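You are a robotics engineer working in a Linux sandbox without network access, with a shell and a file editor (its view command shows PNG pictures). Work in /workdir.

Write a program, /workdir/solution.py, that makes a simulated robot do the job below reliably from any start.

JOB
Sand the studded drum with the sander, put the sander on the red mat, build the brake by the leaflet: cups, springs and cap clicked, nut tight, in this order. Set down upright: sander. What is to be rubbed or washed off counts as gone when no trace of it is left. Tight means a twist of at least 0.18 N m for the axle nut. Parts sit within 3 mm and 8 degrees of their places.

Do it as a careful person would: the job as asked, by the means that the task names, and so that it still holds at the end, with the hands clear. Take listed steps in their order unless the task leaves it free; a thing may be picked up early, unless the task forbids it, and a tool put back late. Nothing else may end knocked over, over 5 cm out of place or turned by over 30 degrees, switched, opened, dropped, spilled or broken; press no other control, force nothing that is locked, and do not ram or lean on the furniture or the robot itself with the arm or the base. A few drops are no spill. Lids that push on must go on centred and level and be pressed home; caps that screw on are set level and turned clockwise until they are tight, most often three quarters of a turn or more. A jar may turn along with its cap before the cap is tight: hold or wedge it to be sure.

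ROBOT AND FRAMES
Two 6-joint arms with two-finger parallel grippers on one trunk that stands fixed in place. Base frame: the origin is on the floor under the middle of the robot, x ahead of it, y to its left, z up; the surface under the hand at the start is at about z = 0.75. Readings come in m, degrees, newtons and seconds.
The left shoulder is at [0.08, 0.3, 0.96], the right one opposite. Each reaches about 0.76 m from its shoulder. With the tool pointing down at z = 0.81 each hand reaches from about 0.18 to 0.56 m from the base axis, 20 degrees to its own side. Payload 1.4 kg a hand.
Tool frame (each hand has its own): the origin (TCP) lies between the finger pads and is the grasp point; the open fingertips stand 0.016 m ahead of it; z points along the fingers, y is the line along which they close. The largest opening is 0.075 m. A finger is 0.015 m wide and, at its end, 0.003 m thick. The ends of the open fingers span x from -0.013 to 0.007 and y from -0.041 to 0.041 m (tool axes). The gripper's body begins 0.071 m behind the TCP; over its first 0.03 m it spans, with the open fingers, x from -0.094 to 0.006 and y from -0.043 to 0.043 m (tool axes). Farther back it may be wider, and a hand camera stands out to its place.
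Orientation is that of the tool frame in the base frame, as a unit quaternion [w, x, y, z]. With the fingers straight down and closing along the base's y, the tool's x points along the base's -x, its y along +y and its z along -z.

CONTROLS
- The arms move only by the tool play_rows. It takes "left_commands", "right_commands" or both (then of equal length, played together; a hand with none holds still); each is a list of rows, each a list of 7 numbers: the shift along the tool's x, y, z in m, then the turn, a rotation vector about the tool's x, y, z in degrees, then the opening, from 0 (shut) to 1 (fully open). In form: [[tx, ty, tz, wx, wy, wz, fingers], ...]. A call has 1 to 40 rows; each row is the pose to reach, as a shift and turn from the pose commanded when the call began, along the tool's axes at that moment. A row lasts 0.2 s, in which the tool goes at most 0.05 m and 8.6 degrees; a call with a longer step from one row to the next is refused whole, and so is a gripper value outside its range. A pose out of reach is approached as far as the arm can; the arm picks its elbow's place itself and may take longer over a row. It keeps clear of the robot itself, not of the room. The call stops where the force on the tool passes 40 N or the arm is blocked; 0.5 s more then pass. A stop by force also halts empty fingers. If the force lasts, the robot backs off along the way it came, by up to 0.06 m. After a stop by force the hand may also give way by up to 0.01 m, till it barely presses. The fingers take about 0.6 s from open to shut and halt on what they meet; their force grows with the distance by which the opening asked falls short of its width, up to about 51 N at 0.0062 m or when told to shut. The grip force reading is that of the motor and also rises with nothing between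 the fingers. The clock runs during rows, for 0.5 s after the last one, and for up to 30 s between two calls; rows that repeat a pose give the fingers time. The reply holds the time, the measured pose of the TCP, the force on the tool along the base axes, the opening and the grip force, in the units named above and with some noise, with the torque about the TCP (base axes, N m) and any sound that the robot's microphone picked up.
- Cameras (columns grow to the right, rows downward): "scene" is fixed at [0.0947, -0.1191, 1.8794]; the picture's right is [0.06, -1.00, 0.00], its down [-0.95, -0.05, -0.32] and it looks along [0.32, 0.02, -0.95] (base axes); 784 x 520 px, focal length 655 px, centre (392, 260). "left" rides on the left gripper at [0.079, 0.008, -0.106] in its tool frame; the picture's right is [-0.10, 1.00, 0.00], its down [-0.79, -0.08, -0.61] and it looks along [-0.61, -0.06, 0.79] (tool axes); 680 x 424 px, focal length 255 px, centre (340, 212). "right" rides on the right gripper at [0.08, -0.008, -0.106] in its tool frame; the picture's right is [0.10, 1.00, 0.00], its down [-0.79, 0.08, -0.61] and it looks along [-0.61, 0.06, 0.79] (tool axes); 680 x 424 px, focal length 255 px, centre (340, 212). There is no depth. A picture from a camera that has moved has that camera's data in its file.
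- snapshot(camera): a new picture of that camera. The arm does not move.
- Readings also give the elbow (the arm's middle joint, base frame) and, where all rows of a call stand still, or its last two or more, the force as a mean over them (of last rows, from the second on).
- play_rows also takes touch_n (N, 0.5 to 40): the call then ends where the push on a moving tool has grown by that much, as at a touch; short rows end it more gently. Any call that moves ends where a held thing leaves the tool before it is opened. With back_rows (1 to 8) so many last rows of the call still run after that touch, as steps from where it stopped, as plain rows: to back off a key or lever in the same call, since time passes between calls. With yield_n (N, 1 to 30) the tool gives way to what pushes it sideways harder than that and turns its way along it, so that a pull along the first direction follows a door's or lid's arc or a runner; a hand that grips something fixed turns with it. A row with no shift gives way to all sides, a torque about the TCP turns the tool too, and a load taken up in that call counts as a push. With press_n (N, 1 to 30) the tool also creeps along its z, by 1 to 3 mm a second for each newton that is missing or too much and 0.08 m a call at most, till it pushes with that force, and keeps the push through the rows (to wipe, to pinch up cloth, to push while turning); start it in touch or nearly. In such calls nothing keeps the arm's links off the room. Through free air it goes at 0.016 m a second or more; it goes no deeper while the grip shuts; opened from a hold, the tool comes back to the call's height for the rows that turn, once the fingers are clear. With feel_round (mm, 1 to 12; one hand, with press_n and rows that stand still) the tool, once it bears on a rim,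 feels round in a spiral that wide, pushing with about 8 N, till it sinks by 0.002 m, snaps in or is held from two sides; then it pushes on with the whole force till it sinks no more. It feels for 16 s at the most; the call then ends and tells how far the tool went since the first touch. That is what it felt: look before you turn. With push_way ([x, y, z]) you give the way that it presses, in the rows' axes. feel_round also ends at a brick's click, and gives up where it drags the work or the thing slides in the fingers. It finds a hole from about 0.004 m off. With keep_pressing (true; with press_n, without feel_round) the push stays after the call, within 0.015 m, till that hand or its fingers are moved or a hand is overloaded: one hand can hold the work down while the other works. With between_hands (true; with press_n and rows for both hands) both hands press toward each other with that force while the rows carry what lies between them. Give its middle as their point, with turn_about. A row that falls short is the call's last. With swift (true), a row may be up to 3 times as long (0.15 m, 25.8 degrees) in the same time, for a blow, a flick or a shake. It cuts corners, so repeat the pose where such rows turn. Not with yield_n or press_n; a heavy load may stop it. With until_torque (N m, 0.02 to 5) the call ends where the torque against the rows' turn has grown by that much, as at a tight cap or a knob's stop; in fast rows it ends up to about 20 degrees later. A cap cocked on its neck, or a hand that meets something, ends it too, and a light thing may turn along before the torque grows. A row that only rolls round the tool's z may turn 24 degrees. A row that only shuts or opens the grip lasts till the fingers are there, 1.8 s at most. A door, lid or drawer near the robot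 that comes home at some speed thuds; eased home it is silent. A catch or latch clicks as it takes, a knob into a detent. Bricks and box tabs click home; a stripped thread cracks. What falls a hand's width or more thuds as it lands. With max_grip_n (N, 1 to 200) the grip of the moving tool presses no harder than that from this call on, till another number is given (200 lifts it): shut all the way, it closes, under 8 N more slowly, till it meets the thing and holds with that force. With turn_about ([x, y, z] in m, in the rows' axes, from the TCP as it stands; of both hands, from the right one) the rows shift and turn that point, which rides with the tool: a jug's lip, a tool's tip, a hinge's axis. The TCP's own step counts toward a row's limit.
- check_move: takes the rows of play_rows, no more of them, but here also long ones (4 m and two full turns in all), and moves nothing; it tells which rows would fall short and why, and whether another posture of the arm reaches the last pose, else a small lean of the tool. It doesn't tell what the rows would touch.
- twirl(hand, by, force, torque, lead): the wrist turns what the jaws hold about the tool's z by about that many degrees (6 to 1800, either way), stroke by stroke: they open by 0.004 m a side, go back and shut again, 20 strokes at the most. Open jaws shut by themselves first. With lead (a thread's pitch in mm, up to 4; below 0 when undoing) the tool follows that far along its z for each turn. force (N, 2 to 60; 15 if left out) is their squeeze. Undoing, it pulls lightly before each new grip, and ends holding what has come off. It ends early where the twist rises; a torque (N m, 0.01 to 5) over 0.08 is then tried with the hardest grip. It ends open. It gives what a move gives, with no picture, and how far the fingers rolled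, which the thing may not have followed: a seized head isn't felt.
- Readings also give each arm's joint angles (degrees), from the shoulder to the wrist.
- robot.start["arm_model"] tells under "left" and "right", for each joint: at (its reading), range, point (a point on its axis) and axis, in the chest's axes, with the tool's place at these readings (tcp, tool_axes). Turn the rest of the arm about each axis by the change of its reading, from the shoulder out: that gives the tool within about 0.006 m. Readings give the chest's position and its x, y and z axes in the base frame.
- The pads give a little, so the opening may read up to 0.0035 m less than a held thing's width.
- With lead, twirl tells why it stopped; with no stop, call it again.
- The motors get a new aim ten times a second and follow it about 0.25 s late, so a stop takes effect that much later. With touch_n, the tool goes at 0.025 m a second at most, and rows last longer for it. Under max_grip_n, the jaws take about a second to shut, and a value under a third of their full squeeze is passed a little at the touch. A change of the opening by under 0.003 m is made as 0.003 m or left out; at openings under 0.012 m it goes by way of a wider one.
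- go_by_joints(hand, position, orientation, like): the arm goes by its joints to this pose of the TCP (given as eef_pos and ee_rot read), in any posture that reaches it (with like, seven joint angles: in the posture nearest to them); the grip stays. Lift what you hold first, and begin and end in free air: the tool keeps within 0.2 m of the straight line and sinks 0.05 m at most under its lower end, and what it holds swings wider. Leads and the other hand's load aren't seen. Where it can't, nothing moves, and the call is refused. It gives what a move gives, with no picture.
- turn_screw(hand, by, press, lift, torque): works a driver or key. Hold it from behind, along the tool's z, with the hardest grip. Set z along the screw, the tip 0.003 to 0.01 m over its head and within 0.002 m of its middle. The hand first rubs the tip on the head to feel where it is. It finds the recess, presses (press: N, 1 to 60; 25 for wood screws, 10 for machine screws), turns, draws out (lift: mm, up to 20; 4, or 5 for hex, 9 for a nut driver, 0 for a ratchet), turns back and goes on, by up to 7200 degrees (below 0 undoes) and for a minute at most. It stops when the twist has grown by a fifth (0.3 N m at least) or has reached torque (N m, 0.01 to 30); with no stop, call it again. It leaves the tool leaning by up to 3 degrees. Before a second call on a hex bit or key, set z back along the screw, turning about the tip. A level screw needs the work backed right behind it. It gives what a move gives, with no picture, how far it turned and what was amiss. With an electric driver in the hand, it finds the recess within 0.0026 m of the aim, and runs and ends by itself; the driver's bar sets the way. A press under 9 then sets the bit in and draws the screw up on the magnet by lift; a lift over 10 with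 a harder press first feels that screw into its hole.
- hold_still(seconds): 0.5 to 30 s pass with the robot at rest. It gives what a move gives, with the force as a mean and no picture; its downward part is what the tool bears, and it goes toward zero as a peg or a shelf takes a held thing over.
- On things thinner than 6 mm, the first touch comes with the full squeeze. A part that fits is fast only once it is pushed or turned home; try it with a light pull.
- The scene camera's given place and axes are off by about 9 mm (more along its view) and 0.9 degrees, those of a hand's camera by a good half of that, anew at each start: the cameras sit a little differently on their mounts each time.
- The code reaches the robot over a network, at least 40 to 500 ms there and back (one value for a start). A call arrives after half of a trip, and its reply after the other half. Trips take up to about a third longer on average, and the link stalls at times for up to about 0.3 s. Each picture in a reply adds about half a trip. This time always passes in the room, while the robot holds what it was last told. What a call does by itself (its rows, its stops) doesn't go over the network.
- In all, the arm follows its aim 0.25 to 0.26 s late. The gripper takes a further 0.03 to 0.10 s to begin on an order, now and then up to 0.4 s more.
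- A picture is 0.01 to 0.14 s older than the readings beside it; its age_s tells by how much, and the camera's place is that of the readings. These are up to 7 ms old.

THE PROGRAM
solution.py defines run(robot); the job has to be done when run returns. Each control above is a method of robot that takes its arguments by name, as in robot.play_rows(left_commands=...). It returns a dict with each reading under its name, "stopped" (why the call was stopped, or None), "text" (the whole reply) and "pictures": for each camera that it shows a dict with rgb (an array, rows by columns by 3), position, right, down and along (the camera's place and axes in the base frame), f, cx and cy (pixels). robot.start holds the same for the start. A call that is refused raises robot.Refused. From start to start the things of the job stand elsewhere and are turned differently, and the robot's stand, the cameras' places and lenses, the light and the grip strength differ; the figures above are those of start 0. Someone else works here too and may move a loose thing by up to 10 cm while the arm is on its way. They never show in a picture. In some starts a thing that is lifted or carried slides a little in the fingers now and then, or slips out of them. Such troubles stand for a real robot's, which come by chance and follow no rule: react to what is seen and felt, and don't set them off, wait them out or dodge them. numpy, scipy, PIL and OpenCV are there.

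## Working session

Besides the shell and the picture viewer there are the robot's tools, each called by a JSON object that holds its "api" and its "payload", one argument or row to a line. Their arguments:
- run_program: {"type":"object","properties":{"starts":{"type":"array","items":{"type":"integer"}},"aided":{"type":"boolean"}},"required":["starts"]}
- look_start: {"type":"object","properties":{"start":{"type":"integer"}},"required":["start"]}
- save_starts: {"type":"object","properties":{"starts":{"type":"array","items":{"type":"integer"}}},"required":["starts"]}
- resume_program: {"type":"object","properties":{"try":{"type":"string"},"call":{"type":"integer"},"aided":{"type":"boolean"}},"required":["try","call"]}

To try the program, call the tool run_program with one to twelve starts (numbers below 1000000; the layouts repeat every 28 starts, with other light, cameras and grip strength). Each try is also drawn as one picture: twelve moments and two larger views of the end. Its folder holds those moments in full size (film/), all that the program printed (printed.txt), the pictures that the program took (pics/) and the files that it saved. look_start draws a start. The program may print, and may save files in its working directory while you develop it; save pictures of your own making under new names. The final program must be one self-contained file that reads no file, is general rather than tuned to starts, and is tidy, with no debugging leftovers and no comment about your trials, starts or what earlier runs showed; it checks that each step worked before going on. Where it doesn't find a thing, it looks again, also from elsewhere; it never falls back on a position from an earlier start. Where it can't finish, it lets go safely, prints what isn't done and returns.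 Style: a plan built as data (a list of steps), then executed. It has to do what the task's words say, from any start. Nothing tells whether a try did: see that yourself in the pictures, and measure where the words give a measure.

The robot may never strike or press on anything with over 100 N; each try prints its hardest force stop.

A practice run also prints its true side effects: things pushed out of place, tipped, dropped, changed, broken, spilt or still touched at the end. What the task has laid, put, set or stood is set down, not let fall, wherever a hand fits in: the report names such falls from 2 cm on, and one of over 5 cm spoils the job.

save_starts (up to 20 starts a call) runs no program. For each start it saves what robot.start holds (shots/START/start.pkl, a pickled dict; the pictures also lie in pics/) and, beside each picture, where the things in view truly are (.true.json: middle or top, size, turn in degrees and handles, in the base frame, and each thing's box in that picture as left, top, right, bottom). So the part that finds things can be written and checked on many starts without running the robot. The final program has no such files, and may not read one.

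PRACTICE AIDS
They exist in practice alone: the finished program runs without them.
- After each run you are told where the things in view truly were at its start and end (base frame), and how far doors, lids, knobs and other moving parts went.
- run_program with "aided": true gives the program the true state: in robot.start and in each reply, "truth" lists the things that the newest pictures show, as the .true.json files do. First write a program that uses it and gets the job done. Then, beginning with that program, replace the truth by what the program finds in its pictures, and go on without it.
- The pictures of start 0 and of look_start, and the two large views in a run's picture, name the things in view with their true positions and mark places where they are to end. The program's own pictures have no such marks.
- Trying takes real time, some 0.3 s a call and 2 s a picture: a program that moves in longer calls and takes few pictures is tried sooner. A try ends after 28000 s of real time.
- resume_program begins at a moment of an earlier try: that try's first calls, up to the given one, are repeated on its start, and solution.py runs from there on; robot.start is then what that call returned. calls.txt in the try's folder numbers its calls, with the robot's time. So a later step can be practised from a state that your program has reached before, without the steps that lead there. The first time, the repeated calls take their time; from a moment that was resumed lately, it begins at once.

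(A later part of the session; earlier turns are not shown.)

```bash
cd /workdir && cat src/l_moves.py
```

```text
# ---------------------------------------------------------------------------------------------
# Taking, setting down, fitting and pressing.
# ---------------------------------------------------------------------------------------------

GRIP_POINT = np.array([0.0, 0.0, 11.0])
RESTING, JUST_SEATED, ASTRAY = np.array([[2, 2, 0.3, 0.1, 0.1, 3], [1, 1, 1.5, 1.5, 1.5, 1.5], [5, 5, 4, 7, 7, 7]])   # doubts


def distance_from(hand, thing):
    return np.hypot(*(thing.pose[:3, 3] - shoulder(hand.side))[:2])


def close_on(cell, thing, hand, grasp, source):
    """Brings the jaws round a thing, which counts as lying at a pose, and shuts them; gives how far off they are."""
    thing.base = thing.base @ inv(thing.pose) @ source
    jaws = min(grasp.width + thing.kind.spare, FULL_OPENING) if grasp.width else 0

    def at(back):
        return shift(z=back) @ thing.pose @ grasp.pose if grasp.bears else backed(thing.pose @ grasp.pose, back)

    def look(reach, least):
        if not cell.look(hand, [thing], reach, least=least):
            raise Lost(thing)
        if thing.kind is SPRING and twist(thing.pose, source) > 22:
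            raise Failed("the spring has rolled over")

    room, wide = cell.room(hand), min(jaws + 20, FULL_OPENING)
    cell.travel(hand, room.steady(at(50), wide) if grasp.bears
                else room.clear_of(room.steady(at(50), wide) @ inv(at(50)) @ at(0), 50), wide)
    look(24, max(0.42 - 0.03 * cell.setbacks, 0.3))   # glare and mirrored wood may swallow many of its edges
    hand.go(room.steady(at(24), jaws), 12, jaws)
    look(8, 0.3)
    hand.settle(at(22), GRIP_POINT, (2.0, 4), 3)
    hand.go(at(0), 6)
    if hand.settle(at(0), GRIP_POINT, (4, 3) if grasp.bears else (1.8, 1.2)) > 5:
        hand.shunned.append(at(0))
        raise Failed(f"something is in the way at the {thing.kind.name}")
    if finger_height(at(0), jaws) < (3.2 if thing.kind is SPRING else 2):
        hand.bears, hand.push = GRIP_POINT, -3 * UP
        hand.follow([hand.joints_for(shift(z=-2) @ at(0))] * 2)
    hand.play([hand.aim], 0, **hand.squeeze(thing.kind.squeeze))
    hand.push = np.zeros(3)
    LOG("took", thing.kind.name, hand.side, "off", pose_step(inv(hand.pose) @ at(0)), "opening", hand.opening, hand.force)
    return pose_step(inv(hand.pose) @ at(0))


def grip(cell, thing, leg):
    hand, grasp = leg.hand, leg.grasp
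    off = close_on(cell, thing, hand, grasp, leg.source)
    if not -5 < hand.opening - grasp.width < 3:
        hand.shunned.append(hand.pose)
        hand.play([hand.aim], grasp.width + thing.kind.spare)
        raise Lost(thing)
    hand.held, hand.grasp = thing, grasp
    pivot = shift(*GRIP_POINT) @ ry(angle_of(*(way_back(hand.pose) @ hand.pose[:3, :3])[[2, 0]]))
    rolled = shift(z=BARREL_HEIGHT) @ rx(grasp.roll) @ shift(z=-BARREL_HEIGHT)
    tilt = 1.7 if len(thing.kind.turns) >= 6 else 3.0
    thing.put(step_pose(off * [1, 0, 1, 0, 1, 0]) @ inv(grasp.pose) @ rolled, [1.5, 0.6, 1.5, tilt, tilt, 1.5], hand, pivot)


def way_to_draw(cell, thing, hand, pose, raked):
    """The clear shift that best brings a thing nearer to a hand, round an obstacle or off the bench's brink; None if there is none."""
    def remoteness(shifts):
        places = thing.pose[:3, 3] + shifts
        return np.linalg.norm((places - shoulder(hand.side))[..., :2], axis=-1) + 4 * brink(cell, places)

    room, inward = cell.room(hand, [thing]), unit(remoteness(np.zeros(3)) - remoteness(np.diag([1, 1, 0])))
    points = np.r_[apply(thing.pose, thing.kind.points[::20]), apply(pose, finger_points(20)[::5])]
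    ways = np.array([length * apply(rz(aside), inward) for aside in range(-80, 81, 20) for length in (55, 40, 25, 15)])
    if raked:   # the fingers have to go backwards, and the rest of it swings round
        points = points[np.linalg.norm(points - apply(pose, GRIP_POINT), axis=1) < 25]
        ways = ways[unit(ways) @ unit(pose[:3, 2] * [1, 1, 0]) < -0.85]

    def gains(start):
        gaps = room.gap(points + start + np.linspace(6 * unit(ways), ways, 6)[:, :, None], far=8).min(0)
        reached = ~np.isnan(room.joints(np.array([shift(*start + way) @ pose for way in ways]))).any(1)
        return np.where(reached & (gaps > 2.5), remoteness(start) - remoteness(start + ways) + 3 * gaps, -np.inf)

    totals = [gain + 0.6 * gains(way).max(initial=0) if gain > -np.inf else gain for way, gain in zip(ways, gains(np.zeros(3)))]
    return ways[np.argmax(totals)] if max(totals, default=0) > 45 else None


def tug(cell, thing):
    """Pinches what the fingertips can reach of a far thing, and draws it nearer along the bench; returns if it cannot."""
    for _ in range(4):
        hold = best_hold(cell, thing, thing.kind.tugs, thing.kind.spare)
        if not hold:
            return
        hand, grasp, source = hold
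        way = way_to_draw(cell, thing, hand, source @ grasp.pose, not grasp.width)
        hand.shunned.append(source @ grasp.pose)
        if way is None:
            continue
        close_on(cell, thing, hand, grasp, source)
        LOG("tug", way, grasp.width)
        hand.bears, hand.push = GRIP_POINT, -UP * (grasp.bears or 2 * (finger_height(hand.pose, hand.opening) < 3))
        if grasp.bears:
            hand.follow([hand.joints_for(shift(z=-4) @ hand.pose)] * 2)
        hand.go(shift(*way) @ hand.pose, 6)
        if grasp.width:
            let_go(hand, thing.kind.spare + 10)
        else:   # opened down here, raking fingers would wedge between hook and coil
            hand.relax()
            hand.go(shift(z=20) @ hand.pose, 7)
        thing.put(shift(*way) @ thing.pose, RESTING)
        raise Lost(thing, "was out of reach and has been drawn nearer")


def height_on_spindle(cell, thing):
    """How high up the spindle a thing is; infinite if it is elsewhere."""
    place = apply(inv(cell.plate.pose), thing.pose[:3, 3])
    return place[2] if np.hypot(*place[:2]) < 12 else np.inf


def threaded(cell, thing):
    return height_on_spindle(cell, thing) < SHOULDER_TOP - 4


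def take(cell, thing, leg):
    hand = leg.hand
    grip(cell, thing, leg)
    hand.weight, hand.bears = thing.kind.weight, apply(thing.base, thing.kind.middle)
    if not threaded(cell, thing):
        hand.go(cell.room(hand).raised(hand.pose, hand.pose[2, 3] + 35), 12)
    cell.look(hand, [thing])


def let_go(hand, spare):
    hand.weight, hand.held = 0.0, None
    hand.relax()
    hand.play([hand.aim], hand.opening + spare)


def tool_for(hand, pose):
    """The pose of the tool at which what it holds is at a pose."""
    return pose @ inv(hand.held.pose) @ hand.pose


def within_reach(cell, hand, pose, heights, point=(0, 0, 0)):
    """A pose for a held thing, turned about a point of it as far as its slant in the hand and the arm's reach ask."""
    room, slant = cell.room(hand), pose_step(hand.grasp.pose @ inv(hand.pose) @ hand.held.pose)[3:]
    for share in (0, 0.25, 0.5, 0.75, 1):
        turned = pose @ shift(*point) @ turn(share * slant) @ inv(shift(*point))
        if not np.isnan(room.joints(np.array([tool_for(hand, shift(z=height) @ turned) for height in heights]))).any():
            if share: LOG("slant", share, slant)
            return turned
    return pose


def set_down(cell, hand, pose):
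    thing = hand.held
    for floor in (other for other in cell.things if other.kind in (MAT, BEARING) and not other.holder):
        if np.linalg.norm((floor.pose - pose)[:2, 3]) < 15:
            place = inv(floor.pose) @ pose
            cell.travel(hand, cell.room(hand).raised(tool_for(hand, shift(z=25) @ pose), tool_for(hand, shift(z=55) @ pose)[2, 3]))
            if not cell.look(hand, [floor], 24):
                raise Lost(floor)
            pose = shift(*(floor.pose @ place - pose)[:2, 3]) @ pose
    held = within_reach(cell, hand, pose, (0, 25))
    cell.travel(hand, tool_for(hand, shift(z=25) @ held))
    cell.look(hand, [thing])
    hand.go(tool_for(hand, shift(z=5) @ held), 8)
    hand.settle(tool_for(hand, shift(z=4) @ held), GRIP_POINT, (2, 2), 3)
    hand.push = -1.5 * UP
    hand.go(tool_for(hand, shift(z=-1) @ held), 3)
    miss = (thing.pose - pose)[:3, 3]
    LOG("down", miss, hand.force)
    let_go(hand, thing.kind.spare)
    thing.put(shift(*miss[:2]) @ pose, RESTING + (thing.kind is SPRING) * np.array([0, 0, 0.5, 3, 3, 0]))
    cell.back_off(hand, 35)
    if not cell.look(hand, [thing], 16):
        raise Lost(thing)


def unload(cell, hand):
    """Lays down a thing that hangs so badly in the hand that it cannot be set down as it should stand."""
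    thing, room = hand.held, cell.room(hand)
    middle = apply(inv(hand.pose) @ thing.pose, thing.kind.middle)
    poses, costs = [], []
    for (place, cost), yaw, pitch, roll in itertools.product(open_places(cell, thing), (-30, 0, 30), PITCHES, range(-90, 91, 45)):
        pose = tool_pose([0, 0, 0], heading(place - shoulder(hand.side)) + yaw, pitch, roll)
        lowest = apply(pose, np.r_[room.load, finger_points(hand.opening + thing.kind.spare)])[:, 2].min()
        poses.append(shift(*(place - apply(pose, middle))[:2], -lowest) @ pose)
        costs.append(cost + apply(poses[-1], middle)[2] / 3)
    poses = np.array(poses)
    costs = costs + strain(room.joints(poses)) + np.where(room.free(shift(z=8) @ poses, hand.opening) > 5, 0, np.inf)
    if costs.min() == np.inf:
        raise Failed(f"there is no room for the {thing.kind.name}")
    cell.travel(hand, shift(z=30) @ poses[costs.argmin()])
    hand.go(poses[costs.argmin()], 4)
    let_go(hand, thing.kind.spare)
    thing.put(thing.pose, ASTRAY)
    raise Lost(thing, "hung badly in the hand and has been laid down")


def fetch(cell, thing, goals, rise=0.0):
    """Takes a thing so that it can be brought to one of some poses; gives that last leg."""
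    if not thing.holder and min(distance_from(hand, thing) for hand in cell.hands) > thing.kind.reach:
        tug(cell, thing)
    for count in range(10):
        leg = route(cell, thing, goals, rise, max(4.5 - 0.7 * count, 0.5))
        if not leg and thing.holder in cell.hands:
            unload(cell, thing.holder)
        elif not leg:
            tug(cell, thing)
            raise Lost(thing, "is out of reach")
        elif leg.hand.held is not thing:
            take(cell, thing, leg)
        elif leg.final:
            return leg
        else:
            set_down(cell, leg.hand, leg.target)
    raise Failed(f"no good hold on the {thing.kind.name}")


def put_aside(cell, thing, goal=None):
    """Sets a thing down on an open part of the bench, if it can be, off the drum's way to a goal."""
    drum, goal = cell.the(DRUM), apply(cell.plate.pose, [*LIFTING_AREA.mean(0), 0])[:2] if goal is None else goal
    spots = (bench_spots(cell, thing, lambda spot: drum.holder or path_gaps(drum, goal[None], spot[None, :2])[0] > 55)
             or bench_spots(cell, thing))
    spots = [spot for spot, _ in spots]
    if not spots:
        raise Failed(f"there is no room for the {thing.kind.name}")
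    leg = fetch(cell, thing, (np.array(spots)[:, None] @ thing.kind.turns[::len(thing.kind.turns) // 12 + 1]).reshape(-1, 4, 4))
    set_down(cell, leg.hand, leg.target)


def stand_up(cell, thing):
    """Turns a thing that has tipped over most of the way back, and lets it settle on the bench."""
    spots, leaning = [spot for spot, _ in bench_spots(cell, thing)], rx(-70)
    if thing.kind is UPTURNED_CAP:   # it would roll back from its side, so its top is propped on an end of the rack
        spots, leaning = cell.the(RACK).pose @ spins(2) @ shift(33, 0, 10.7) @ rz([[-70], [-90], [-110]]), rx(-80)
    leg = fetch(cell, thing, np.reshape(spots, (-1, 4, 4)) @ shift(z=-apply(leaning, thing.kind.points)[:, 2].min()) @ leaning)
    set_down(cell, leg.hand, leg.target)
    raise Lost(thing, "had tipped over and has been set up again")


@dataclass(eq=False)
class Seat:
    """Where a part belongs, in the plate's frame."""
    kind: Kind
    poses: np.ndarray
    entry: float          # how far above that it meets its mate
    clear: float = 20.0   # from how much higher it has to come straight down
    point: tuple = (0, 0, 0)   # the point of it that is steered
    bite: float = 3.8     # how far past its mate's edge it is surely in
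    slack: float = 2.3    # how far above it may stop
    forces: tuple = ()    # with which it is pressed home
    clicks: bool = False
    spare: float = 5.0    # how far the jaws open to let it go
    captive: bool = False   # on the spindle, where it can only be too high
    doubt: float = 2.0    # about its place in the hand, along the line of sight
    brink: float = np.inf   # farther than this towards the spindle, it might go down beside its mate and fall

    @property
    def deep(self):
        return self.entry > 30


class Insertion:
    """Lowers a held thing to a depth above a pose on the plate."""

    taps, capture = 24, 1.1   # the most taps, and from how far off one of them goes in

    def __init__(self, cell, thing, seat, goal, depth=0.0):
        self.cell, self.thing, self.hand, self.seat, self.goal, self.depth = cell, thing, thing.holder, seat, goal, depth
        self.point, self.shallow = apply(goal, seat.point), seat.entry < depth + 6
        self.probe, self.misses = apply(thing.base, seat.point), []

    def at(self, height, aside=(0, 0), tilt=(0, 0)):
        moved = shift(*self.point + [*aside, height]) @ turn([*tilt, 0]) @ shift(*-self.point)
        return tool_for(self.hand, self.cell.plate.pose @ moved @ self.goal)

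    @property
    def off(self):
        return apply(inv(self.cell.plate.pose) @ self.thing.pose, self.seat.point) - self.point

    @property
    def down(self):
        return self.off[2] < self.depth + self.seat.slack

    @property
    def well_in(self):
        return self.off[2] < self.seat.entry - self.seat.bite

    def look(self):
        before = self.thing.pose
        self.cell.look(self.hand, [*self.cell.marks, self.thing])
        if twist(before, self.thing.pose) > 25:
            raise Failed(f"the {self.thing.kind.name} has turned in the hand")

    def hover(self, height, aside, tolerance, tries):
        point = apply(inv(self.hand.pose) @ self.thing.pose, self.seat.point)
        self.hand.settle(self.at(height, aside), point, tolerance, tries)

    def sink(self, aside, force=3.0, step=8.0):
        """Goes down by a short stretch; a hard push is let up again at once. Tells how far it got."""
        hand, before, aims = self.hand, self.off[2], []
        hand.bears = apply(inv(hand.pose) @ self.thing.pose, self.thing.kind.middle)
        strengths = (force, force, force, 3, 3) if force > 3 else (3,) * 4 if hand.push.any() else (0, 0, 1.5, 3, 3)
        for share, strength in zip((0.4, 0.75, 1, 1, 1), strengths):
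            hand.push = -strength * UP
            aims += hand.lead([hand.joints_for(self.at(max(before - share * step, self.depth - 2 - 2 * bool(self.depth)), aside))])
        trouble = hand.play(aims, swift=force > 3)
        LOG("sink", np.array(aside), force, self.off, pose_step(inv(self.cell.plate.pose) @ self.thing.pose @ inv(self.goal))[3:], hand.force, TT(self.thing), (trouble or "")[:40])
        return before - self.off[2]

    def approach(self):
        """Comes over the entry; gives how sure its place is along the line of sight and, much surer, across it."""
        height = self.seat.entry + self.seat.clear
        self.cell.travel(self.hand, self.at(height))
        self.look()
        self.hand.go(self.at(height - 4), 8)
        self.hover(height - 8, (0, 0), (2, 4), 3)
        sight = unit((inv(self.cell.plate.pose) @ self.hand.eye)[:2, 3] - self.point[:2])
        return np.array([sight / self.seat.doubt, [sight[1] / 1.1, -sight[0] / 1.1]])

    def rise(self, height, aside):
        self.hand.push = np.zeros(3)
        self.hand.go(self.at(height, aside), 8)

    def tap(self, aside, look):
        """Comes down till something stops it, or it is well in."""
        entry = self.seat.entry
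        self.rise(entry + 5, aside)
        if look:
            self.look()
        self.hover(entry + 3.5, aside, (0.8, 2.5), 4)
        while self.sink(aside) > 2 and self.off[2] > max(entry - 4, self.depth + 2):
            pass

    def enter(self):
        """Taps about the entry, at the likeliest places first, till the thing goes in."""
        asides = np.mgrid[-6:6.1:0.5, -6:6.1:0.5].reshape(2, -1).T
        sureness, inward = self.approach(), -unit(self.point[:2] + [0.1, 0])
        chances = np.exp(-0.5 * np.square(asides @ sureness.T).sum(1)) * (asides @ inward <= self.seat.brink)
        if self.shallow and (self.depth or self.seat.bite > self.seat.entry):   # a sure miss, to compare the others with
            self.tap(np.copysign(4, sureness[1] @ inward) * unit(sureness[1]), True)
            self.went_in()
        for attempt in range(self.taps):
            aim = asides[chances.argmax()]
            self.tap(aim, attempt % 4 == 0)
            if np.linalg.norm(self.off[:2] - aim) > 12:
                break
            if self.went_in() and self.off[:2] @ inward < self.seat.brink + 0.7:
                return
            for place, weight in ((self.off[:2], 0.7), (aim, 0.25)):
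                chances *= 1 - weight * np.exp(-np.square((asides - place) / self.capture).sum(1))
        raise Failed(f"the {self.thing.kind.name} does not go in")

    def went_in(self):
        """The camera's depth is rough, so a tap is also compared with those that have missed."""
        if self.well_in or not (self.shallow or self.seat.deep):
            return self.well_in
        level, mouth = apply(forward(self.hand.side, self.hand.joints), self.probe)[2], self.seat.entry + 1.5 * self.seat.deep
        LOG("level", level, np.array(self.misses))
        if self.misses and level < np.median(self.misses) - 1.4 and self.off[2] < mouth:
            if self.seat.deep:   # it has wedged
                self.sink(self.off[:2], 8.0)
            if self.down or self.well_in:
                return True
        if self.off[2] < mouth + 2.5:
            self.misses.append(level)
        return False

    def slide(self):
        """Follows the mate down, pushing as hard as the fit asks."""
        force, moved_at = 3.0, 3.0
        while force < 36:
            gain = self.sink(self.off[:2] * 0.6, force, 12.0)
            if gain > 1.5:
                moved_at = force
            if gain < 5:
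                if self.off[2] < self.depth + 7 and gain <= 1.5 and force > moved_at:
                    self.look()
                    if self.down:
                        return
                force += 3
        raise Failed(f"the {self.thing.kind.name} is stuck")

    def run(self):
        try:
            if not threaded(self.cell, self.thing):
                self.enter()
            if not self.down and not self.shallow:
                self.slide()
            if self.thing.kind is SPRING:   # its hooks have play in their holes
                self.hover(self.off[2], (0, 0), (1.3, 3), 3)
        except (Lost, NoWay):
            raise
        except Failed:
            self.withdraw()
            raise

    def withdraw(self):
        """Draws the thing out; one that has jammed on the spindle is left there for a fresh grip."""
        self.hand.shunned.append(self.at(self.depth))
        if self.seat.deep and self.well_in:
            place = shift(z=self.off[2]) @ self.goal
            let_go(self.hand, self.seat.spare)
            return self.thing.put(place, JUST_SEATED + [0, 0, 3, 0, 0, 0], self.cell.plate)
        self.hand.relax()
        self.hand.go(self.cell.room(self.hand).raised(self.hand.pose, self.hand.pose[2, 3] + self.seat.entry + 20 - self.off[2]), 8)


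def stiff_way(side, joints, point, most=10.0):
    """The way to push down on a point: leaning towards the line from the wrist, which would give way otherwise."""
    line = point - link_poses(side, joints)[3][:3, 3]
    slant = np.radians(min(angle_of(-line[2], np.hypot(*line[:2])), most))
    return unit(line * [1, 1, 0]) * np.sin(slant) - UP * np.cos(slant)


def bear_down(hand, forces):
    """Pushes down and lets up again, ever harder, till something clicks."""
    start, clicks = hand.pose, hand.clicks
    way = stiff_way(hand.side, hand.joints, apply(forward(hand.side, hand.joints), hand.bears))
    for force in forces:
        sunk = min(apply(hand.pose, hand.bears)[2] - apply(start, hand.bears)[2], 0)
        joints, aims = hand.joints_for(shift(z=sunk) @ start), []
        for strength in (6, 6, force, force, force, force, 3):
            hand.push = strength * way
            aims += hand.lead([joints])
        trouble = hand.play(aims, swift=True, **hand.squeeze(HARDEST_GRIP))
        LOG("bear", force, (trouble or "")[:60], hand.force, apply(hand.pose, hand.bears) - apply(start, hand.bears))
        if hand.clicks > clicks or trouble:
            break
    hand.relax()


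def press(cell, thing, home, forces):
    """Presses a thing home with the fingertips of a hand, and gives that hand; None if no hand can get at it."""
    hold = best_hold(cell, thing, thing.kind.touches, 0)
    if not hold:
        return None
    hand, touch, source = hold
    turned, clicks = inv(thing.pose) @ source, hand.clicks

    def at(height):
        """A round thing that sits cocked is pressed on its high side."""
        place, lever = thing.pose @ turned, thing.kind.points[:, 0].max() / 3 * (len(thing.kind.turns) > 6)
        return shift(z=height) @ place @ shift(lever * np.clip(12 * place[2, 0], -1, 1)) @ touch.pose

    cell.travel(hand, at(20), touch.width)
    cell.look(hand, [*cell.marks, thing])
    hand.go(at(5), 8)
    cell.look(hand, [*cell.marks, thing])
    for attempt in range(3):
        if attempt:
            hand.push = np.zeros(3)
            hand.go(at(5), 4)
        hand.settle(at(4), TIP_EDGE, (0.9, 2))
        hand.bears, hand.push = TIP_EDGE, -2.5 * UP
        hand.follow([hand.joints_for(at(height)) for height in (2, 0, -1, -1)])
        LOG("on", apply(inv(thing.pose) @ hand.pose, TIP_EDGE))
        astride = abs(apply(inv(thing.pose) @ hand.pose, TIP_EDGE)[1]) < 2   # pressed off its middle, a spring rolls over
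        if thing.kind is not SPRING or astride or hand.clicks > clicks:
            break
    if thing.kind is SPRING and hand.clicks == clicks:   # it may lean on its hooks
        hand.settle(shift(*(home - thing.pose)[:2, 3] @ home[:2, 1] * home[:2, 1]) @ at(-1), TIP_EDGE, (1.3, 4), 3)
        LOG("centred", apply(inv(home) @ hand.pose, TIP_EDGE))
    if hand.clicks == clicks:
        bear_down(hand, forces)
    cell.back_off(hand, 35)
    return hand
```

```bash
cd /workdir && for s in 219 222 223; do ls runs/101_start$s/pics | grep png | tail -32 | tr '\n' ' '; echo; done; cat tmp/mm.py
```

```text
436_right.png 438_right.png 451_right.png 458_right.png 460_right.png 463_scene.png 465_left.png 467_left.png 483_left.png 485_left.png 487_scene.png 489_left.png 491_left.png 493_scene.png 495_left.png 497_left.png 499_scene.png 501_left.png 503_left.png 505_scene.png 507_left.png 509_left.png 511_scene.png 513_left.png 515_left.png 517_scene.png 519_left.png 521_left.png 523_scene.png 525_left.png 527_left.png 529_scene.png 
350_right.png 352_scene.png 354_right.png 356_right.png 358_scene.png 360_right.png 362_right.png 364_scene.png 366_right.png 368_right.png 370_scene.png 372_right.png 374_right.png 376_scene.png 378_right.png 380_right.png 382_scene.png 384_right.png 386_right.png 388_scene.png 390_right.png 392_right.png 394_scene.png 396_right.png 398_right.png 400_scene.png 402_right.png 404_right.png 406_scene.png 408_right.png 410_right.png 412_scene.png 
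673_right.png 675_scene.png 677_right.png 679_right.png 681_scene.png 683_right.png 685_right.png 687_scene.png 689_left.png 692_right.png 694_scene.png 696_right.png 698_right.png 700_scene.png 702_right.png 704_right.png 706_scene.png 708_right.png 710_right.png 712_scene.png 714_right.png 716_right.png 718_scene.png 720_right.png 722_right.png 724_scene.png 726_right.png 728_right.png 730_scene.png 732_right.png 734_right.png 736_scene.png 
import sys,cv2,numpy as np,glob
run=sys.argv[1]; ns=sys.argv[2].split(','); cols=int(sys.argv[3]) if len(sys.argv)>3 else 3
ims=[]
for n in ns:
    f=glob.glob(f'runs/{run}/pics/{int(n):03d}_*.png')[0]; im=cv2.resize(cv2.imread(f),(600,375)); cv2.putText(im,f.split('/')[-1],(5,20),0,0.7,(0,255,255),2); ims.append(im)
while len(ims)%cols: ims.append(ims[0]*0)
cv2.imwrite('tmp/m1.png',np.vstack([np.hstack(ims[i:i+cols]) for i in range(0,len(ims),cols)]))
```

```bash
cd /workdir && ls runs/101_start222/pics | grep png | sed -n '/^2[6-9]\|^3[0-5]/p' | tr '\n' ' '; echo; ls runs/101_start219/pics | grep png | sed -n '/^3[5-9]\|^4[0-6]/p' | tr '\n' ' '; echo;  sed -n 255,325p runs/101_start222/calls.txt | cut -c1-170
```

```text
260_left.png 265_left.png 268_left.png 274_left.png 282_left.png 287_right.png 289_right.png 293_right.png 295_right.png 299_right.png 305_right.png 312_right.png 314_right.png 316_right.png 328_right.png 330_right.png 333_right.png 335_right.png 342_right.png 344_right.png 346_scene.png 348_right.png 350_right.png 352_scene.png 354_right.png 356_right.png 358_scene.png 
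352_left.png 354_left.png 362_left.png 366_right.png 368_right.png 373_right.png 376_right.png 380_right.png 396_right.png 401_left.png 404_left.png 406_left.png 408_left.png 410_left.png 415_right.png 417_right.png 430_left.png 432_left.png 434_scene.png 436_right.png 438_right.png 451_right.png 458_right.png 460_right.png 463_scene.png 465_left.png 467_left.png 
255 685.3 s play_rows
256 686.4 s play_rows
257 687.6 s play_rows
258 687.9 s snapshot
259 689.3 s play_rows
260 690.3 s play_rows
261 691.5 s play_rows
262 693.3 s play_rows
263 694.7 s play_rows
264 695.0 s snapshot
265 697.0 s play_rows
266 698.9 s play_rows
267 699.9 s play_rows
268 701.1 s play_rows
269 702.8 s play_rows
270 703.1 s snapshot
271 707.6 s play_rows
272 707.9 s snapshot
273 709.7 s play_rows
274 710.0 s snapshot
275 711.4 s play_rows
276 712.4 s play_rows
277 713.4 s play_rows
278 714.5 s play_rows
279 716.1 s play_rows
280 718.4 s play_rows
281 720.9 s play_rows
282 723.3 s play_rows
283 725.9 s play_rows
284 727.0 s play_rows
285 728.5 s play_rows
286 728.8 s snapshot
287 732.0 s play_rows
288 732.4 s snapshot
289 737.2 s play_rows
290 737.6 s snapshot
291 741.8 s play_rows
292 742.1 s snapshot
293 743.9 s play_rows
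294 744.9 s play_rows
295 746.0 s play_rows
296 748.3 s play_rows
297 749.4 s play_rows
298 752.1 s play_rows
299 752.5 s snapshot
300 756.9 s play_rows
301 757.2 s snapshot
302 764.7 s play_rows
303 765.0 s snapshot
304 776.6 s play_rows
305 777.0 s snapshot
306 780.8 s play_rows
307 781.1 s snapshot
308 788.6 s play_rows
309 789.0 s snapshot
310 800.4 s play_rows
311 800.7 s snapshot
312 804.5 s play_rows
313 804.8 s snapshot
314 812.4 s play_rows
315 812.7 s snapshot
316 824.7 s play_rows
317 825.0 s snapshot
318 828.4 s play_rows
319 828.7 s snapshot
320 836.3 s play_rows
321 836.6 s snapshot
322 847.7 s play_rows
323 848.1 s snapshot
324 851.8 s play_rows
325 852.1 s snapshot
```

```bash
cd /workdir && cat src/h_room.py src/f_parts.py; cat tmp/run17.py; cat src/dev1.py
```

```text
# ---------------------------------------------------------------------------------------------
# Room: what stands in the arms' way, and ways round it.
# ---------------------------------------------------------------------------------------------


def cloud(faces, spacing=3.0):
    """Points all over some triangles."""
    counts = np.ceil(np.linalg.norm(faces - np.roll(faces, 1, 1), axis=2).max(1) / spacing + 1e-6).astype(int)
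    points = []
    for n in np.unique(counts):
        shares = np.array([(i, j, n - i - j) for i in range(n + 1) for j in range(n + 1 - i)]) / n
        points.append((shares @ faces[counts == n]).reshape(-1, 3))
    points = np.concatenate(points)
    return points[np.unique(np.round(points / spacing * 1.2).astype(int), axis=0, return_index=True)[1]]


FINGER_CLOUDS = {s: np.r_[cloud(shape.faces[shape.faces[..., 2].min(1) > -4], 2.2), cloud(shape.faces, 7)]
                 for s, shape in FINGERS.items()}
FINGER_CORNERS = np.unique(FINGERS[1].faces.reshape(-1, 3), axis=0)
HAND_BALLS = np.array([(x, y, -86, 15) for x in np.linspace(-81, -7, 6) for y in np.linspace(-30, 30, 5)]
                      + [(x, y, -62, 9) for x in np.linspace(-72, -3, 6) for y in (-25, 25)]
                      + [(-44, y, z, 38) for y, z in ((-12, -115), (12, -115), (0, -140), (0, -166))]
                      + [(x, 0, -114, 14) for x in (10, 30, 50)] + [(84, y, -112, 24) for y in (-8, 8)], float)
HEELS = np.array([(-94.0, y, -71) for y in (-43, 43)])   # the corners of the gripper's body
ALL_ROUND = unit(cloud(prism(box(-1, 1, -1, 1), -1, 1, GREY).faces, 0.6))
ARM_RADIUS, WAY_MARGIN = 42.0, 18.0
PLATFORM = np.array([168.0, 132.0])   # x of the front edge and z of the top of the robot's own stand


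def finger_points(opening):
    return np.concatenate([points + [0, s * opening / 2, 0] for s, points in FINGER_CLOUDS.items()])


def finger_height(poses, opening):
    """How high the fingers' lowest point is over the bench."""
    up = poses[..., 2, :3].copy()
    up[..., 1] = -np.abs(up[..., 1])
    return (up @ FINGER_CORNERS.T).min(-1) + up[..., 1] * opening / 2 + poses[..., 2, 3]


def way_back(pose):
    """The way back from a pose of the tool: as upright as the jaws allow."""
    closing = pose[..., :3, 1]
    return unit(UP - closing * closing[..., 2:])


def backed(pose, distance):
    moved = pose.copy()
    moved[..., :3, 3] += way_back(pose) * distance
    return moved


def strain(joints):
    """The cost of a posture: near the arm's full stretch, near a joint's end, or far twisted."""
    room = np.minimum(joints - JOINT_RANGE[0], JOINT_RANGE[1] - joints)
    ends = (np.clip(1 - room / [20, 20, 35, 20, 20, 15], 0, 1) ** 2).sum(-1) * 3
    ends += np.clip((TREMBLING + 2 - joints[..., 2]) / 3, 0, 2)
    return np.nan_to_num(ends + np.abs(joints[..., 4] - 90) / 90 + np.abs(joints[..., 5]) / 150, nan=np.inf, posinf=np.inf)


class Room:
    """The obstacles for one hand, as points; load: points of what it holds, in the tool's frame."""

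    def __init__(self, hand, points, load=np.zeros((0, 3))):
        self.side, self.load, self.shunned = hand.side, load, hand.shunned
        self.unfoot, self.error = inv(hand.foot(hand.belief.mean)), hand.error(hand.belief.mean)
        self.tree = cKDTree(points, balanced_tree=False, compact_nodes=True)

    def gap(self, points, radii=0.0, far=20.0):
        bound = far + np.max(radii)
        distances = self.tree.query(points, eps=0.05, distance_upper_bound=bound)[0]
        return (distances.clip(0, bound) - radii).min(-1, initial=far)

    def joints(self, poses):
        """The joint angles for poses; NaN where the arm cannot take them or the hand meets the robot or the bench."""
        joints = inverse(self.side, self.unfoot @ poses)
        both = np.stack([joints, joints - self.error])
        fits = np.asarray(((both > JOINT_RANGE[0] + 2) & (both < JOINT_RANGE[1] - 2)).all((0, -1)))
        centres, radii = apply(poses[fits], HAND_BALLS[:, :3]), HAND_BALLS[:, 3]
        stand = np.linalg.norm(np.maximum(centres[..., ::2] - PLATFORM, 0), axis=-1)
        foot = np.linalg.norm(np.maximum(centres - shoulder(self.side), [-np.inf, -np.inf, 0]), axis=-1) - 108
        fits[fits] = (np.minimum.reduce([stand, foot, centres[..., 2] + 8]) - radii).min(-1) > 3
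        fits[fits] = apply(poses[fits], HEELS)[..., 2].min(-1) > 4
        return np.where(fits[..., None], joints, np.nan)

    def arm_gap(self, poses, joints):
        elbow, wrist, swing = (link[..., :3, 3] for link in link_poses(self.side, joints)[2:5])
        centres = np.concatenate([np.linspace(elbow, wrist, 8), np.linspace(wrist, swing, 3)[1:]])
        return np.minimum(self.gap(np.moveaxis(centres, 0, -2), ARM_RADIUS),
                          self.gap(apply(poses, HAND_BALLS[:, :3]), HAND_BALLS[:, 3]))

    def free(self, poses, opening):
        """The least free space round the arm, the fingers and the load, for each of some poses."""
        joints = self.joints(poses)
        points = apply(poses, np.r_[finger_points(opening)[::3], self.load])
        gaps = np.minimum.reduce([self.arm_gap(poses, np.nan_to_num(joints)), self.gap(points), points[..., 2].min(-1)])
        return np.where(np.isnan(joints).any(-1), -100.0, gaps)

    def bounds(self, poses, opening, rise=0.0):
        """What speaks against the tool's being at poses, and some way above them, as far as the arm and the bench go."""
        height = finger_height(poses, opening)
        costs, open_ones = np.full(height.shape, np.inf), (height > -0.6) & (poses[..., 2, 2] < -0.1)
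        costs[open_ones] = strain(self.joints(poses[open_ones])) + np.clip(1 - height[open_ones] / 1.5, 0, None) / 2
        open_ones = costs < np.inf
        costs[open_ones] += np.where(np.isnan(self.joints(backed(poses[open_ones], 25))).any(-1), np.inf, 0)
        if rise:
            costs[open_ones] = np.maximum(costs[open_ones], strain(self.joints(shift(z=rise) @ poses[open_ones])))
        return costs

    def crowding(self, pose, opening):
        """What speaks against a pose, and the way to it, for the things around."""
        arm = self.arm_gap(pose, self.joints(pose))
        if arm < 3:
            return np.inf
        fingers = self.gap(apply(np.stack([backed(pose, back) for back in range(0, 41, 10)]), finger_points(opening)), far=6).min()
        likeness = sum(np.exp(-np.square(pose_step(inv(other) @ pose) / [30, 30, 30, 15, 15, 15]).sum()) for other in self.shunned)
        return np.inf if fingers < 1.4 else 2 * max(1 - arm / 15, 0) + 2 * max(1 - fingers / 5, 0) + 2 * likeness

    def raised(self, pose, height, opening=None):
        """The pose at no less than a height, moved aside as far as the arm and, given an opening, the room need."""
        asides = np.r_[[[0, 0]], *(ring(radius, 8) for radius in (15, 35, 60, 100, 140))]
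        outward = rz(heading(pose[:3, 3] - shoulder(self.side)))
        poses = np.repeat(pose[None], len(asides), 0)
        poses[:, :3, 3] += apply(outward, np.c_[asides, np.full(len(asides), max(height - pose[2, 3], 0))])
        joints = self.joints(poses)
        costs = np.linalg.norm(asides, axis=1) + np.where(np.isnan(joints).any(1), np.inf, 0)
        near = np.argsort(costs, kind="stable")[:17]
        if opening is not None and costs[near[0]] < np.inf:
            costs[near] += 6 * np.fmax(TREMBLING + 5 - joints[near, 2], 0) - 4 * self.free(poses[near], opening)
        return poses[near[costs[near].argmin()]] if costs[near[0]] < np.inf else pose

    def clear_of(self, pose, distance):
        """The pose drawn back from a grasp by a distance, or by as much of it as the arm can."""
        poses = np.array([backed(pose, share * distance) for share in (1, 0.85, 0.7, 0.5, 0.3, 0)])
        return poses[np.isnan(self.joints(poses)).any(1).argmin()]

    def steady(self, pose, opening):
        """The pose drawn towards the shoulder till the arm is out of its last stretch, where it trembles."""
        inward = unit((shoulder(self.side) - pose[:3, 3]) * [1, 1, 0])
        poses = np.array([shift(*distance * inward) @ pose for distance in range(0, 31, 3)])
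        fits = self.joints(poses)[:, 2] > TREMBLING + 5
        return pose if fits[0] else poses[(fits & (self.free(poses, opening) > 3)).argmax()]

    def stretch(self, first, second):
        """Poses between two, evenly spread in the joints."""
        ends = inverse(self.side, self.unfoot @ np.stack([first, second]))
        if np.isnan(ends).any():
            return second[None]
        count = int(max(row_count(first, second, 20), np.abs(ends[1] - ends[0]).max() / 5)) + 1
        return inv(self.unfoot) @ forward(self.side, np.linspace(*ends, count + 1)[1:])

    def way(self, start, goal, opening):
        """Poses that lead to a goal, as low as the room allows; None if there is no way."""
        ends = np.stack([start, goal])
        spaces = self.free(ends, opening)
        if spaces[1] < -5:
            return None
        best, least = None, -15.0
        for height in [None, *np.arange(ends[:, 2, 3].min() + 25, 380, 25)]:
            stops = [start, goal] if height is None else [start, *(self.raised(end, height, opening) for end in ends), goal]
            poses = np.concatenate([self.stretch(*pair) for pair in itertools.pairwise(stops)])
            distances = np.linalg.norm(poses[:, None, :3, 3] - ends[:, :3, 3], axis=2)
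            needed = np.where(spaces > -100, spaces - 3 + 0.25 * distances, np.where(distances < 30, -100, WAY_MARGIN))
            gaps = self.free(poses, opening)
            spare = (gaps - needed.min(1).clip(None, WAY_MARGIN)).min()
            if spare >= 0:
                return poses
            if spare > least + 1 and gaps.min() > min(spaces.min() - 2, 3):
                best, least = poses, spare
        LOG("NARROW", least, spaces)
        return best
# ---------------------------------------------------------------------------------------------
# The things of the job. The plate's x points from the anchor pins to the cylinder's pocket.
# ---------------------------------------------------------------------------------------------

DECK, COLLAR_TOP, SHOULDER_TOP, SPINDLE_TOP = 45.3, 70.5, 137.9, 156.4
ANCHOR, HOLD_DOWN, SPRING_HOLE, POCKET = (-55.2, 16.1), (0.1, 56.45), (37.0, 43.3), 56.0
ANCHOR_TOP, HOLD_DOWN_TOP, SHOE_WEB, DRUM_FOOT = 66.4, 68.7, 59.3, 42.7

SPINDLE = lathe([(0, DECK, 0), (14, DECK, 1), (14, COLLAR_TOP, 1), (9.93, COLLAR_TOP, 0), (9.93, SHOULDER_TOP - 1, 1),
                 (8.93, SHOULDER_TOP, 1), (6.6, SHOULDER_TOP, 0), (6.6, SPINDLE_TOP - 1.5, 1), (5.1, SPINDLE_TOP, 1),
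                 (0, SPINDLE_TOP, 0)], GREY)
PLATE_SHAPE = joined(
    lathe([(0, 36.3, 0), (100.45, 36.3, 1), (100.45, 45.3, 1), (97.55, 45.3, 3), (97.55, 38.2, 0), (71.8, 38.2, 0),
           (71.8, DECK, 0), (0, DECK, 0)], OLIVE, 96, 3),
    SPINDLE,
    *(pin(4.92, DECK, ANCHOR_TOP, 2, GREY).placed(shift(ANCHOR[0], s * ANCHOR[1])) for s in (1, -1)),
    *(pin(2.24, DECK, HOLD_DOWN_TOP, 1, GREY).placed(shift(HOLD_DOWN[0], s * HOLD_DOWN[1])) for s in (1, -1)),
    unmatched(prism(box(-75, 75, -75, 75), 0, 11, RED)))

BARREL_HEIGHT = 16.0
CYLINDER_BOOT = lathe([(0, 13.1, 0), (9.45, 13.1, 0), (9.45, 16.55, 1), (6.95, 18.95, 1), (0, 18.95, 0)], BLACK)
CYLINDER_SHAPE = joined(
    joined(lathe([(0, -13.1, 0), (9.8, -13.1, 2), (10.85, -12.1, 1), (10.85, 12.1, 1), (9.8, 13.1, 2), (0, 13.1, 0)], STEEL),
           CYLINDER_BOOT, CYLINDER_BOOT.placed(rx(180))).placed(shift(z=BARREL_HEIGHT) @ ry(90)),
    prism(box(-11.75, 11.75, -9.6, 9.6), 0, 10.1, STEEL, marks=(1, 2)))

# The right shoe about the plate's axis, with z = 0 in the middle of its web; the left one is the same turned over.
SHOE_SHAPE = joined(
    prism(np.r_[arc(66, 207.3, 333.7, 24), [(64.1, -20.3), (48.5, -20.3)], arc(45.3, 324.5, 215, 16),
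                arc(10.4, 23.4, 203.9, 5, (-55, -15.7))], -1.4, 1.4, BLACK, [ring(5.37, 20, (-55, -15.7))], (1, 1), 1.5),
    prism(np.r_[arc(68.5, 207.3, 333.7, 24), arc(66, 333.7, 207.3, 24)], -14, 14, BLACK, marks=(1, 1)),
    prism(np.r_[arc(71.9, 211.8, 329.5, 24), arc(68.5, 329.5, 211.8, 24)], -13.5, 13.5, CREAM, marks=(1, 3))
).placed(shift(-0.07, -0.88) @ rz(-0.49))

CUP_SHAPE = lathe([(2.75, 0, 0), (8.5, 0, 4), (8.5, 1.8, 1), (6.3, 1.8, 0), (6.3, 10.2, 0), (8.5, 10.2, 0), (8.5, 12, 3),
                   (2.75, 12, 3), (2.75, 0, 0)], BRASS, 48, 1.5)

# The spring about its coil's middle, hooks down.
SPRING_HOOK = rod((24, 0, 0.2), (42.6, 0, -5.05), 1.3, RED) + rod((42.6, 0, -5.05), (43.3, 0, -13), 1.3, RED)
SPRING_COIL = lathe([(0, -24, 0), (5.1, -24, 1), (5.1, 24, 1), (0, 24, 0)], RED).placed(ry(90))
SPRING_SHAPE = joined(SPRING_COIL, SPRING_HOOK, SPRING_HOOK.placed(rz(180)))
HOOK_LINE = np.array([(s * 43, 0, z) for s in (1, -1) for z in np.linspace(-5.5, -12, 5)])

BEARING_SHAPE = lathe([(10.1, 0, 0), (21, 0, 4), (21, 12, 3), (18.45, 12, 3), (18.45, 11.4, 0), (13.15, 11.4, 0),
                       (13.15, 12, 3), (10.1, 12, 3), (10.1, 0, 0)], STEEL)
SPACER_SHAPE = lathe([(10.3, 0, 0), (13.35, 0, 1), (13.35, 44, 2), (10.3, 44, 3), (10.3, 0, 0)], BLACK)
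WASHER_SHAPE = lathe([(7.4, 0, 0), (16, 0, 4), (16, 3, 3), (7.4, 3, 3), (7.4, 0, 0)], STEEL)
NUT_SHAPE = prism(ring(12.6, 6), 0, 12, BRASS, [ring(7.2, 24)], (1, 3), 1.5)
CAP_SHAPE = lathe([(0, 0, 0), (29.5, 0, 4), (29.5, 7.3, 3), (24.85, 7.3, 0), (24.85, 25.4, 3), (20.5, 30, 1), (0, 30, 0)], STEEL)

CONE = np.array([(74.85, 45.1), (48.5, 66.8)])
DRUM_TOP, HUB_WIDTH = 68.8, 54.2
STUD, STUD_WIDTH, STUD_ANGLES = 38.0, 9.7, (45, 135, 225, 315)
DRUM_SHAPE = joined(
    unmatched(lathe([(0, 0, 0), (94, 0, 0), (94, 12, 0), (89, 44, 0), (*CONE[0], 0), (*CONE[1], 0), (0, 60, 0)], STEEL)),
    lathe([(*CONE[1], 0), (46.5, DRUM_TOP, 0), (HUB_WIDTH / 2, DRUM_TOP, 0), (HUB_WIDTH / 2, 95.2, 2), (21, 95.2, 2), (21, 84.2, 0),
           (14.7, 84.2, 2), (14.7, 60, 0), (0, 60, 0)], STEEL),
    *(pin(STUD_WIDTH / 2, DRUM_TOP, 87.4, 1.5, GOLD).placed(rz(angle) @ shift(STUD)) for angle in STUD_ANGLES))

SANDER_SHAPE = (prism(box(-30, 30, -16, 16), 0, 15.1, BLACK, marks=(1, 1))
                + prism(box(-28.5, 28.5, -14, 14), 15.1, 36, YELLOW, marks=(2, 1)))
MAT_SHAPE = prism(box(-48, 48, -36, 36), 0, 5, RED, marks=(1, 1), spacing=3)

RACK_SHAPE = joined(prism(box(-45, 45, -16, 16), 0, 10.7, CREAM),
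                    *(prism(box(x - 2, x + 2, -16, 16), 10.7, 14, CREAM, marks=(0, 2)) for x in (-38, -22, 22, 38)))
STAND_SHAPE = lathe([(0, 0, 0), (30, 0, 0), (30, 3, 0), (11, 3, 0), (11, 12, 0), (0, 12, 0)], CREAM)
LEAFLET_SHAPE = (prism([(-96, 0), (-94, 0), (55, 265), (53, 265)], -210, 210, WHITE, marks=(1, 1), spacing=6)
                 + unmatched(prism([(-90, 0), (96, 0), (45, 170)], -205, 205, WHITE))).placed(rx(90))
def check_found(cell,T):
    o=[]
    for th in cell.things:
        c=[(np.linalg.norm(apply(th.pose,K.middle)-apply(q,K.middle)),min(np.linalg.norm(pose_step(inv(th.pose@u)@q)[3:]) for u in K.turns)) for K,q in map(truth_pose,T) if K is th.kind]
        if c: d,a=min(c); o.append(f'{d:.0f}' if d<12 and a<15 else f'{th.kind.name}!{d:.0f}/{a:.0f}')
    W=truth_pose(next(t for t in T if t['name']=='axle washer'))[1]@rz(90)@shift(180,35,-12)
    LOG('CHECK',pose_step(inv(W)@cell.plate.pose)[[0,1,5]],*o)
def run(robot):
    import glob
    robot=start_dev(robot); T=list(robot.truth or []); V0=View.__init__
    def wrapped(f):
        def g(s): p=f(s); T.extend(robot.truth or []); return p
        return g
    Hand.snapshot=wrapped(Hand.snapshot); Watcher.snapshot=wrapped(Watcher.snapshot)
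    def vi(s,p,eye,hiders,doubt=.5): V0(s,p,eye,hiders,doubt); robot.note('view',dict(eye=eye,hiders=hiders.astype(np.float32),doubt=doubt))
    View.__init__=vi
    if robot.start['clock']>0:
        def gap(c):
            r=max((h.reply for h in c.hands),key=lambda r:r['clock']); return sum(np.abs(np.subtract(r[k],robot.start[k])).sum() for k in ('left_eef_pos','right_eef_pos'))+abs(r['clock']-robot.start['clock'])/300
        cell,n=min(((load_state(robot,glob.glob(f'/workdir/runs/{a}*/state_{n}.pkl')[0]),n) for a,n in RESUME),key=lambda c:gap(c[0])); _DBG['n']=n; LOG('resumed',n,f'{gap(cell):.3f}')
    else: cell=Cell(robot); cell.step=0
    try:
        for k in range(cell.step,UPTO+1 if UPTO>=0 else cell.step-UPTO):
            LOG('STEP',k,PLAN[k].words,'t',cell.hands[0].reply['clock'] if hasattr(cell.hands[0],'reply') else 0,'cpu',_time.process_time())
            carry_out(cell,PLAN[k]); cell.step=k+1; save_state(cell,f'before {k+1}')
            if k==0 and T: check_found(cell,T)
        cell.park_all(); LOG('END ok')
    except Failed as e: LOG('END failed',k,e)
    except Exception: LOG('END crash',_tb.format_exc()[-900:])
LOG=[]
def strip(r): return {k:v for k,v in r.items() if k not in('pictures','text')}
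class Arm:
    def __init__(s,robot,side):
        s.robot=robot; s.side=side; s.last=robot.start
        s.p=np.array(robot.start[side+'_eef_pos']); s.R=quat2R(robot.start[side+'_ee_rot']); s.g=1.0
    def meas(s): return np.array(s.last[s.side+'_eef_pos']),quat2R(s.last[s.side+'_ee_rot'])
    def go(s,p,R=None,g=None,v=0.04,w=8,hold=0,tag='',**kw):
        R=s.R if R is None else R; g=s.g if g is None else g
        d=s.R.T@(np.array(p)-s.p); rv=Rot.from_matrix(s.R.T@R).as_rotvec(degrees=True)
        n=max(1,int(np.ceil(max(np.linalg.norm(d)/v,np.linalg.norm(rv)/w))))
        rows=[list(d*k/n)+list(rv*k/n)+[g] for k in range(1,n+1)]
        rows+= [rows[-1]]*hold
        r=s.robot.play_rows(**{s.side+'_commands':[[float(x) for x in q] for q in rows]},**kw)
        s.last=r; s.p=np.array(p,float); s.R=R; s.g=g
        LOG.append(dict(kind='go',tag=tag,side=s.side,p=s.p,R=s.R,g=g,r=strip(r)))
        return r
    def joints(s,p,R,tag=''):
        r=s.robot.go_by_joints(hand=s.side,position=[float(x) for x in p],orientation=[float(x) for x in R2quat(R)])
        s.last=r; s.p=np.array(p,float); s.R=R
        LOG.append(dict(kind='joints',tag=tag,side=s.side,p=s.p,R=s.R,g=s.g,r=strip(r)))
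        return r
    def snap(s,tag=''):
        r=s.robot.snapshot(camera=s.side); LOG.append(dict(kind='snap',tag=tag,side=s.side,p=s.p,R=s.R,g=s.g,r=strip(r),pic=r['pictures'][s.side])); return r
def save(): pickle.dump(LOG,open('log.pkl','wb'))
```

```bash
cd /workdir && python tmp/mm.py 101_start222 260,265,268,274,282,287,289,293,295,299,305,312,314,316,328,330,333,335,342,344 4 && cp tmp/m1.png tmp/m222.png; python tmp/mm.py 101_start219 362,366,368,373,376,380,396,401,404,406,408,410,415,417,430,432,436,438,451,458,460,465,467,483 4 && cp tmp/m1.png tmp/m219.png
```

```text
(no output)
```

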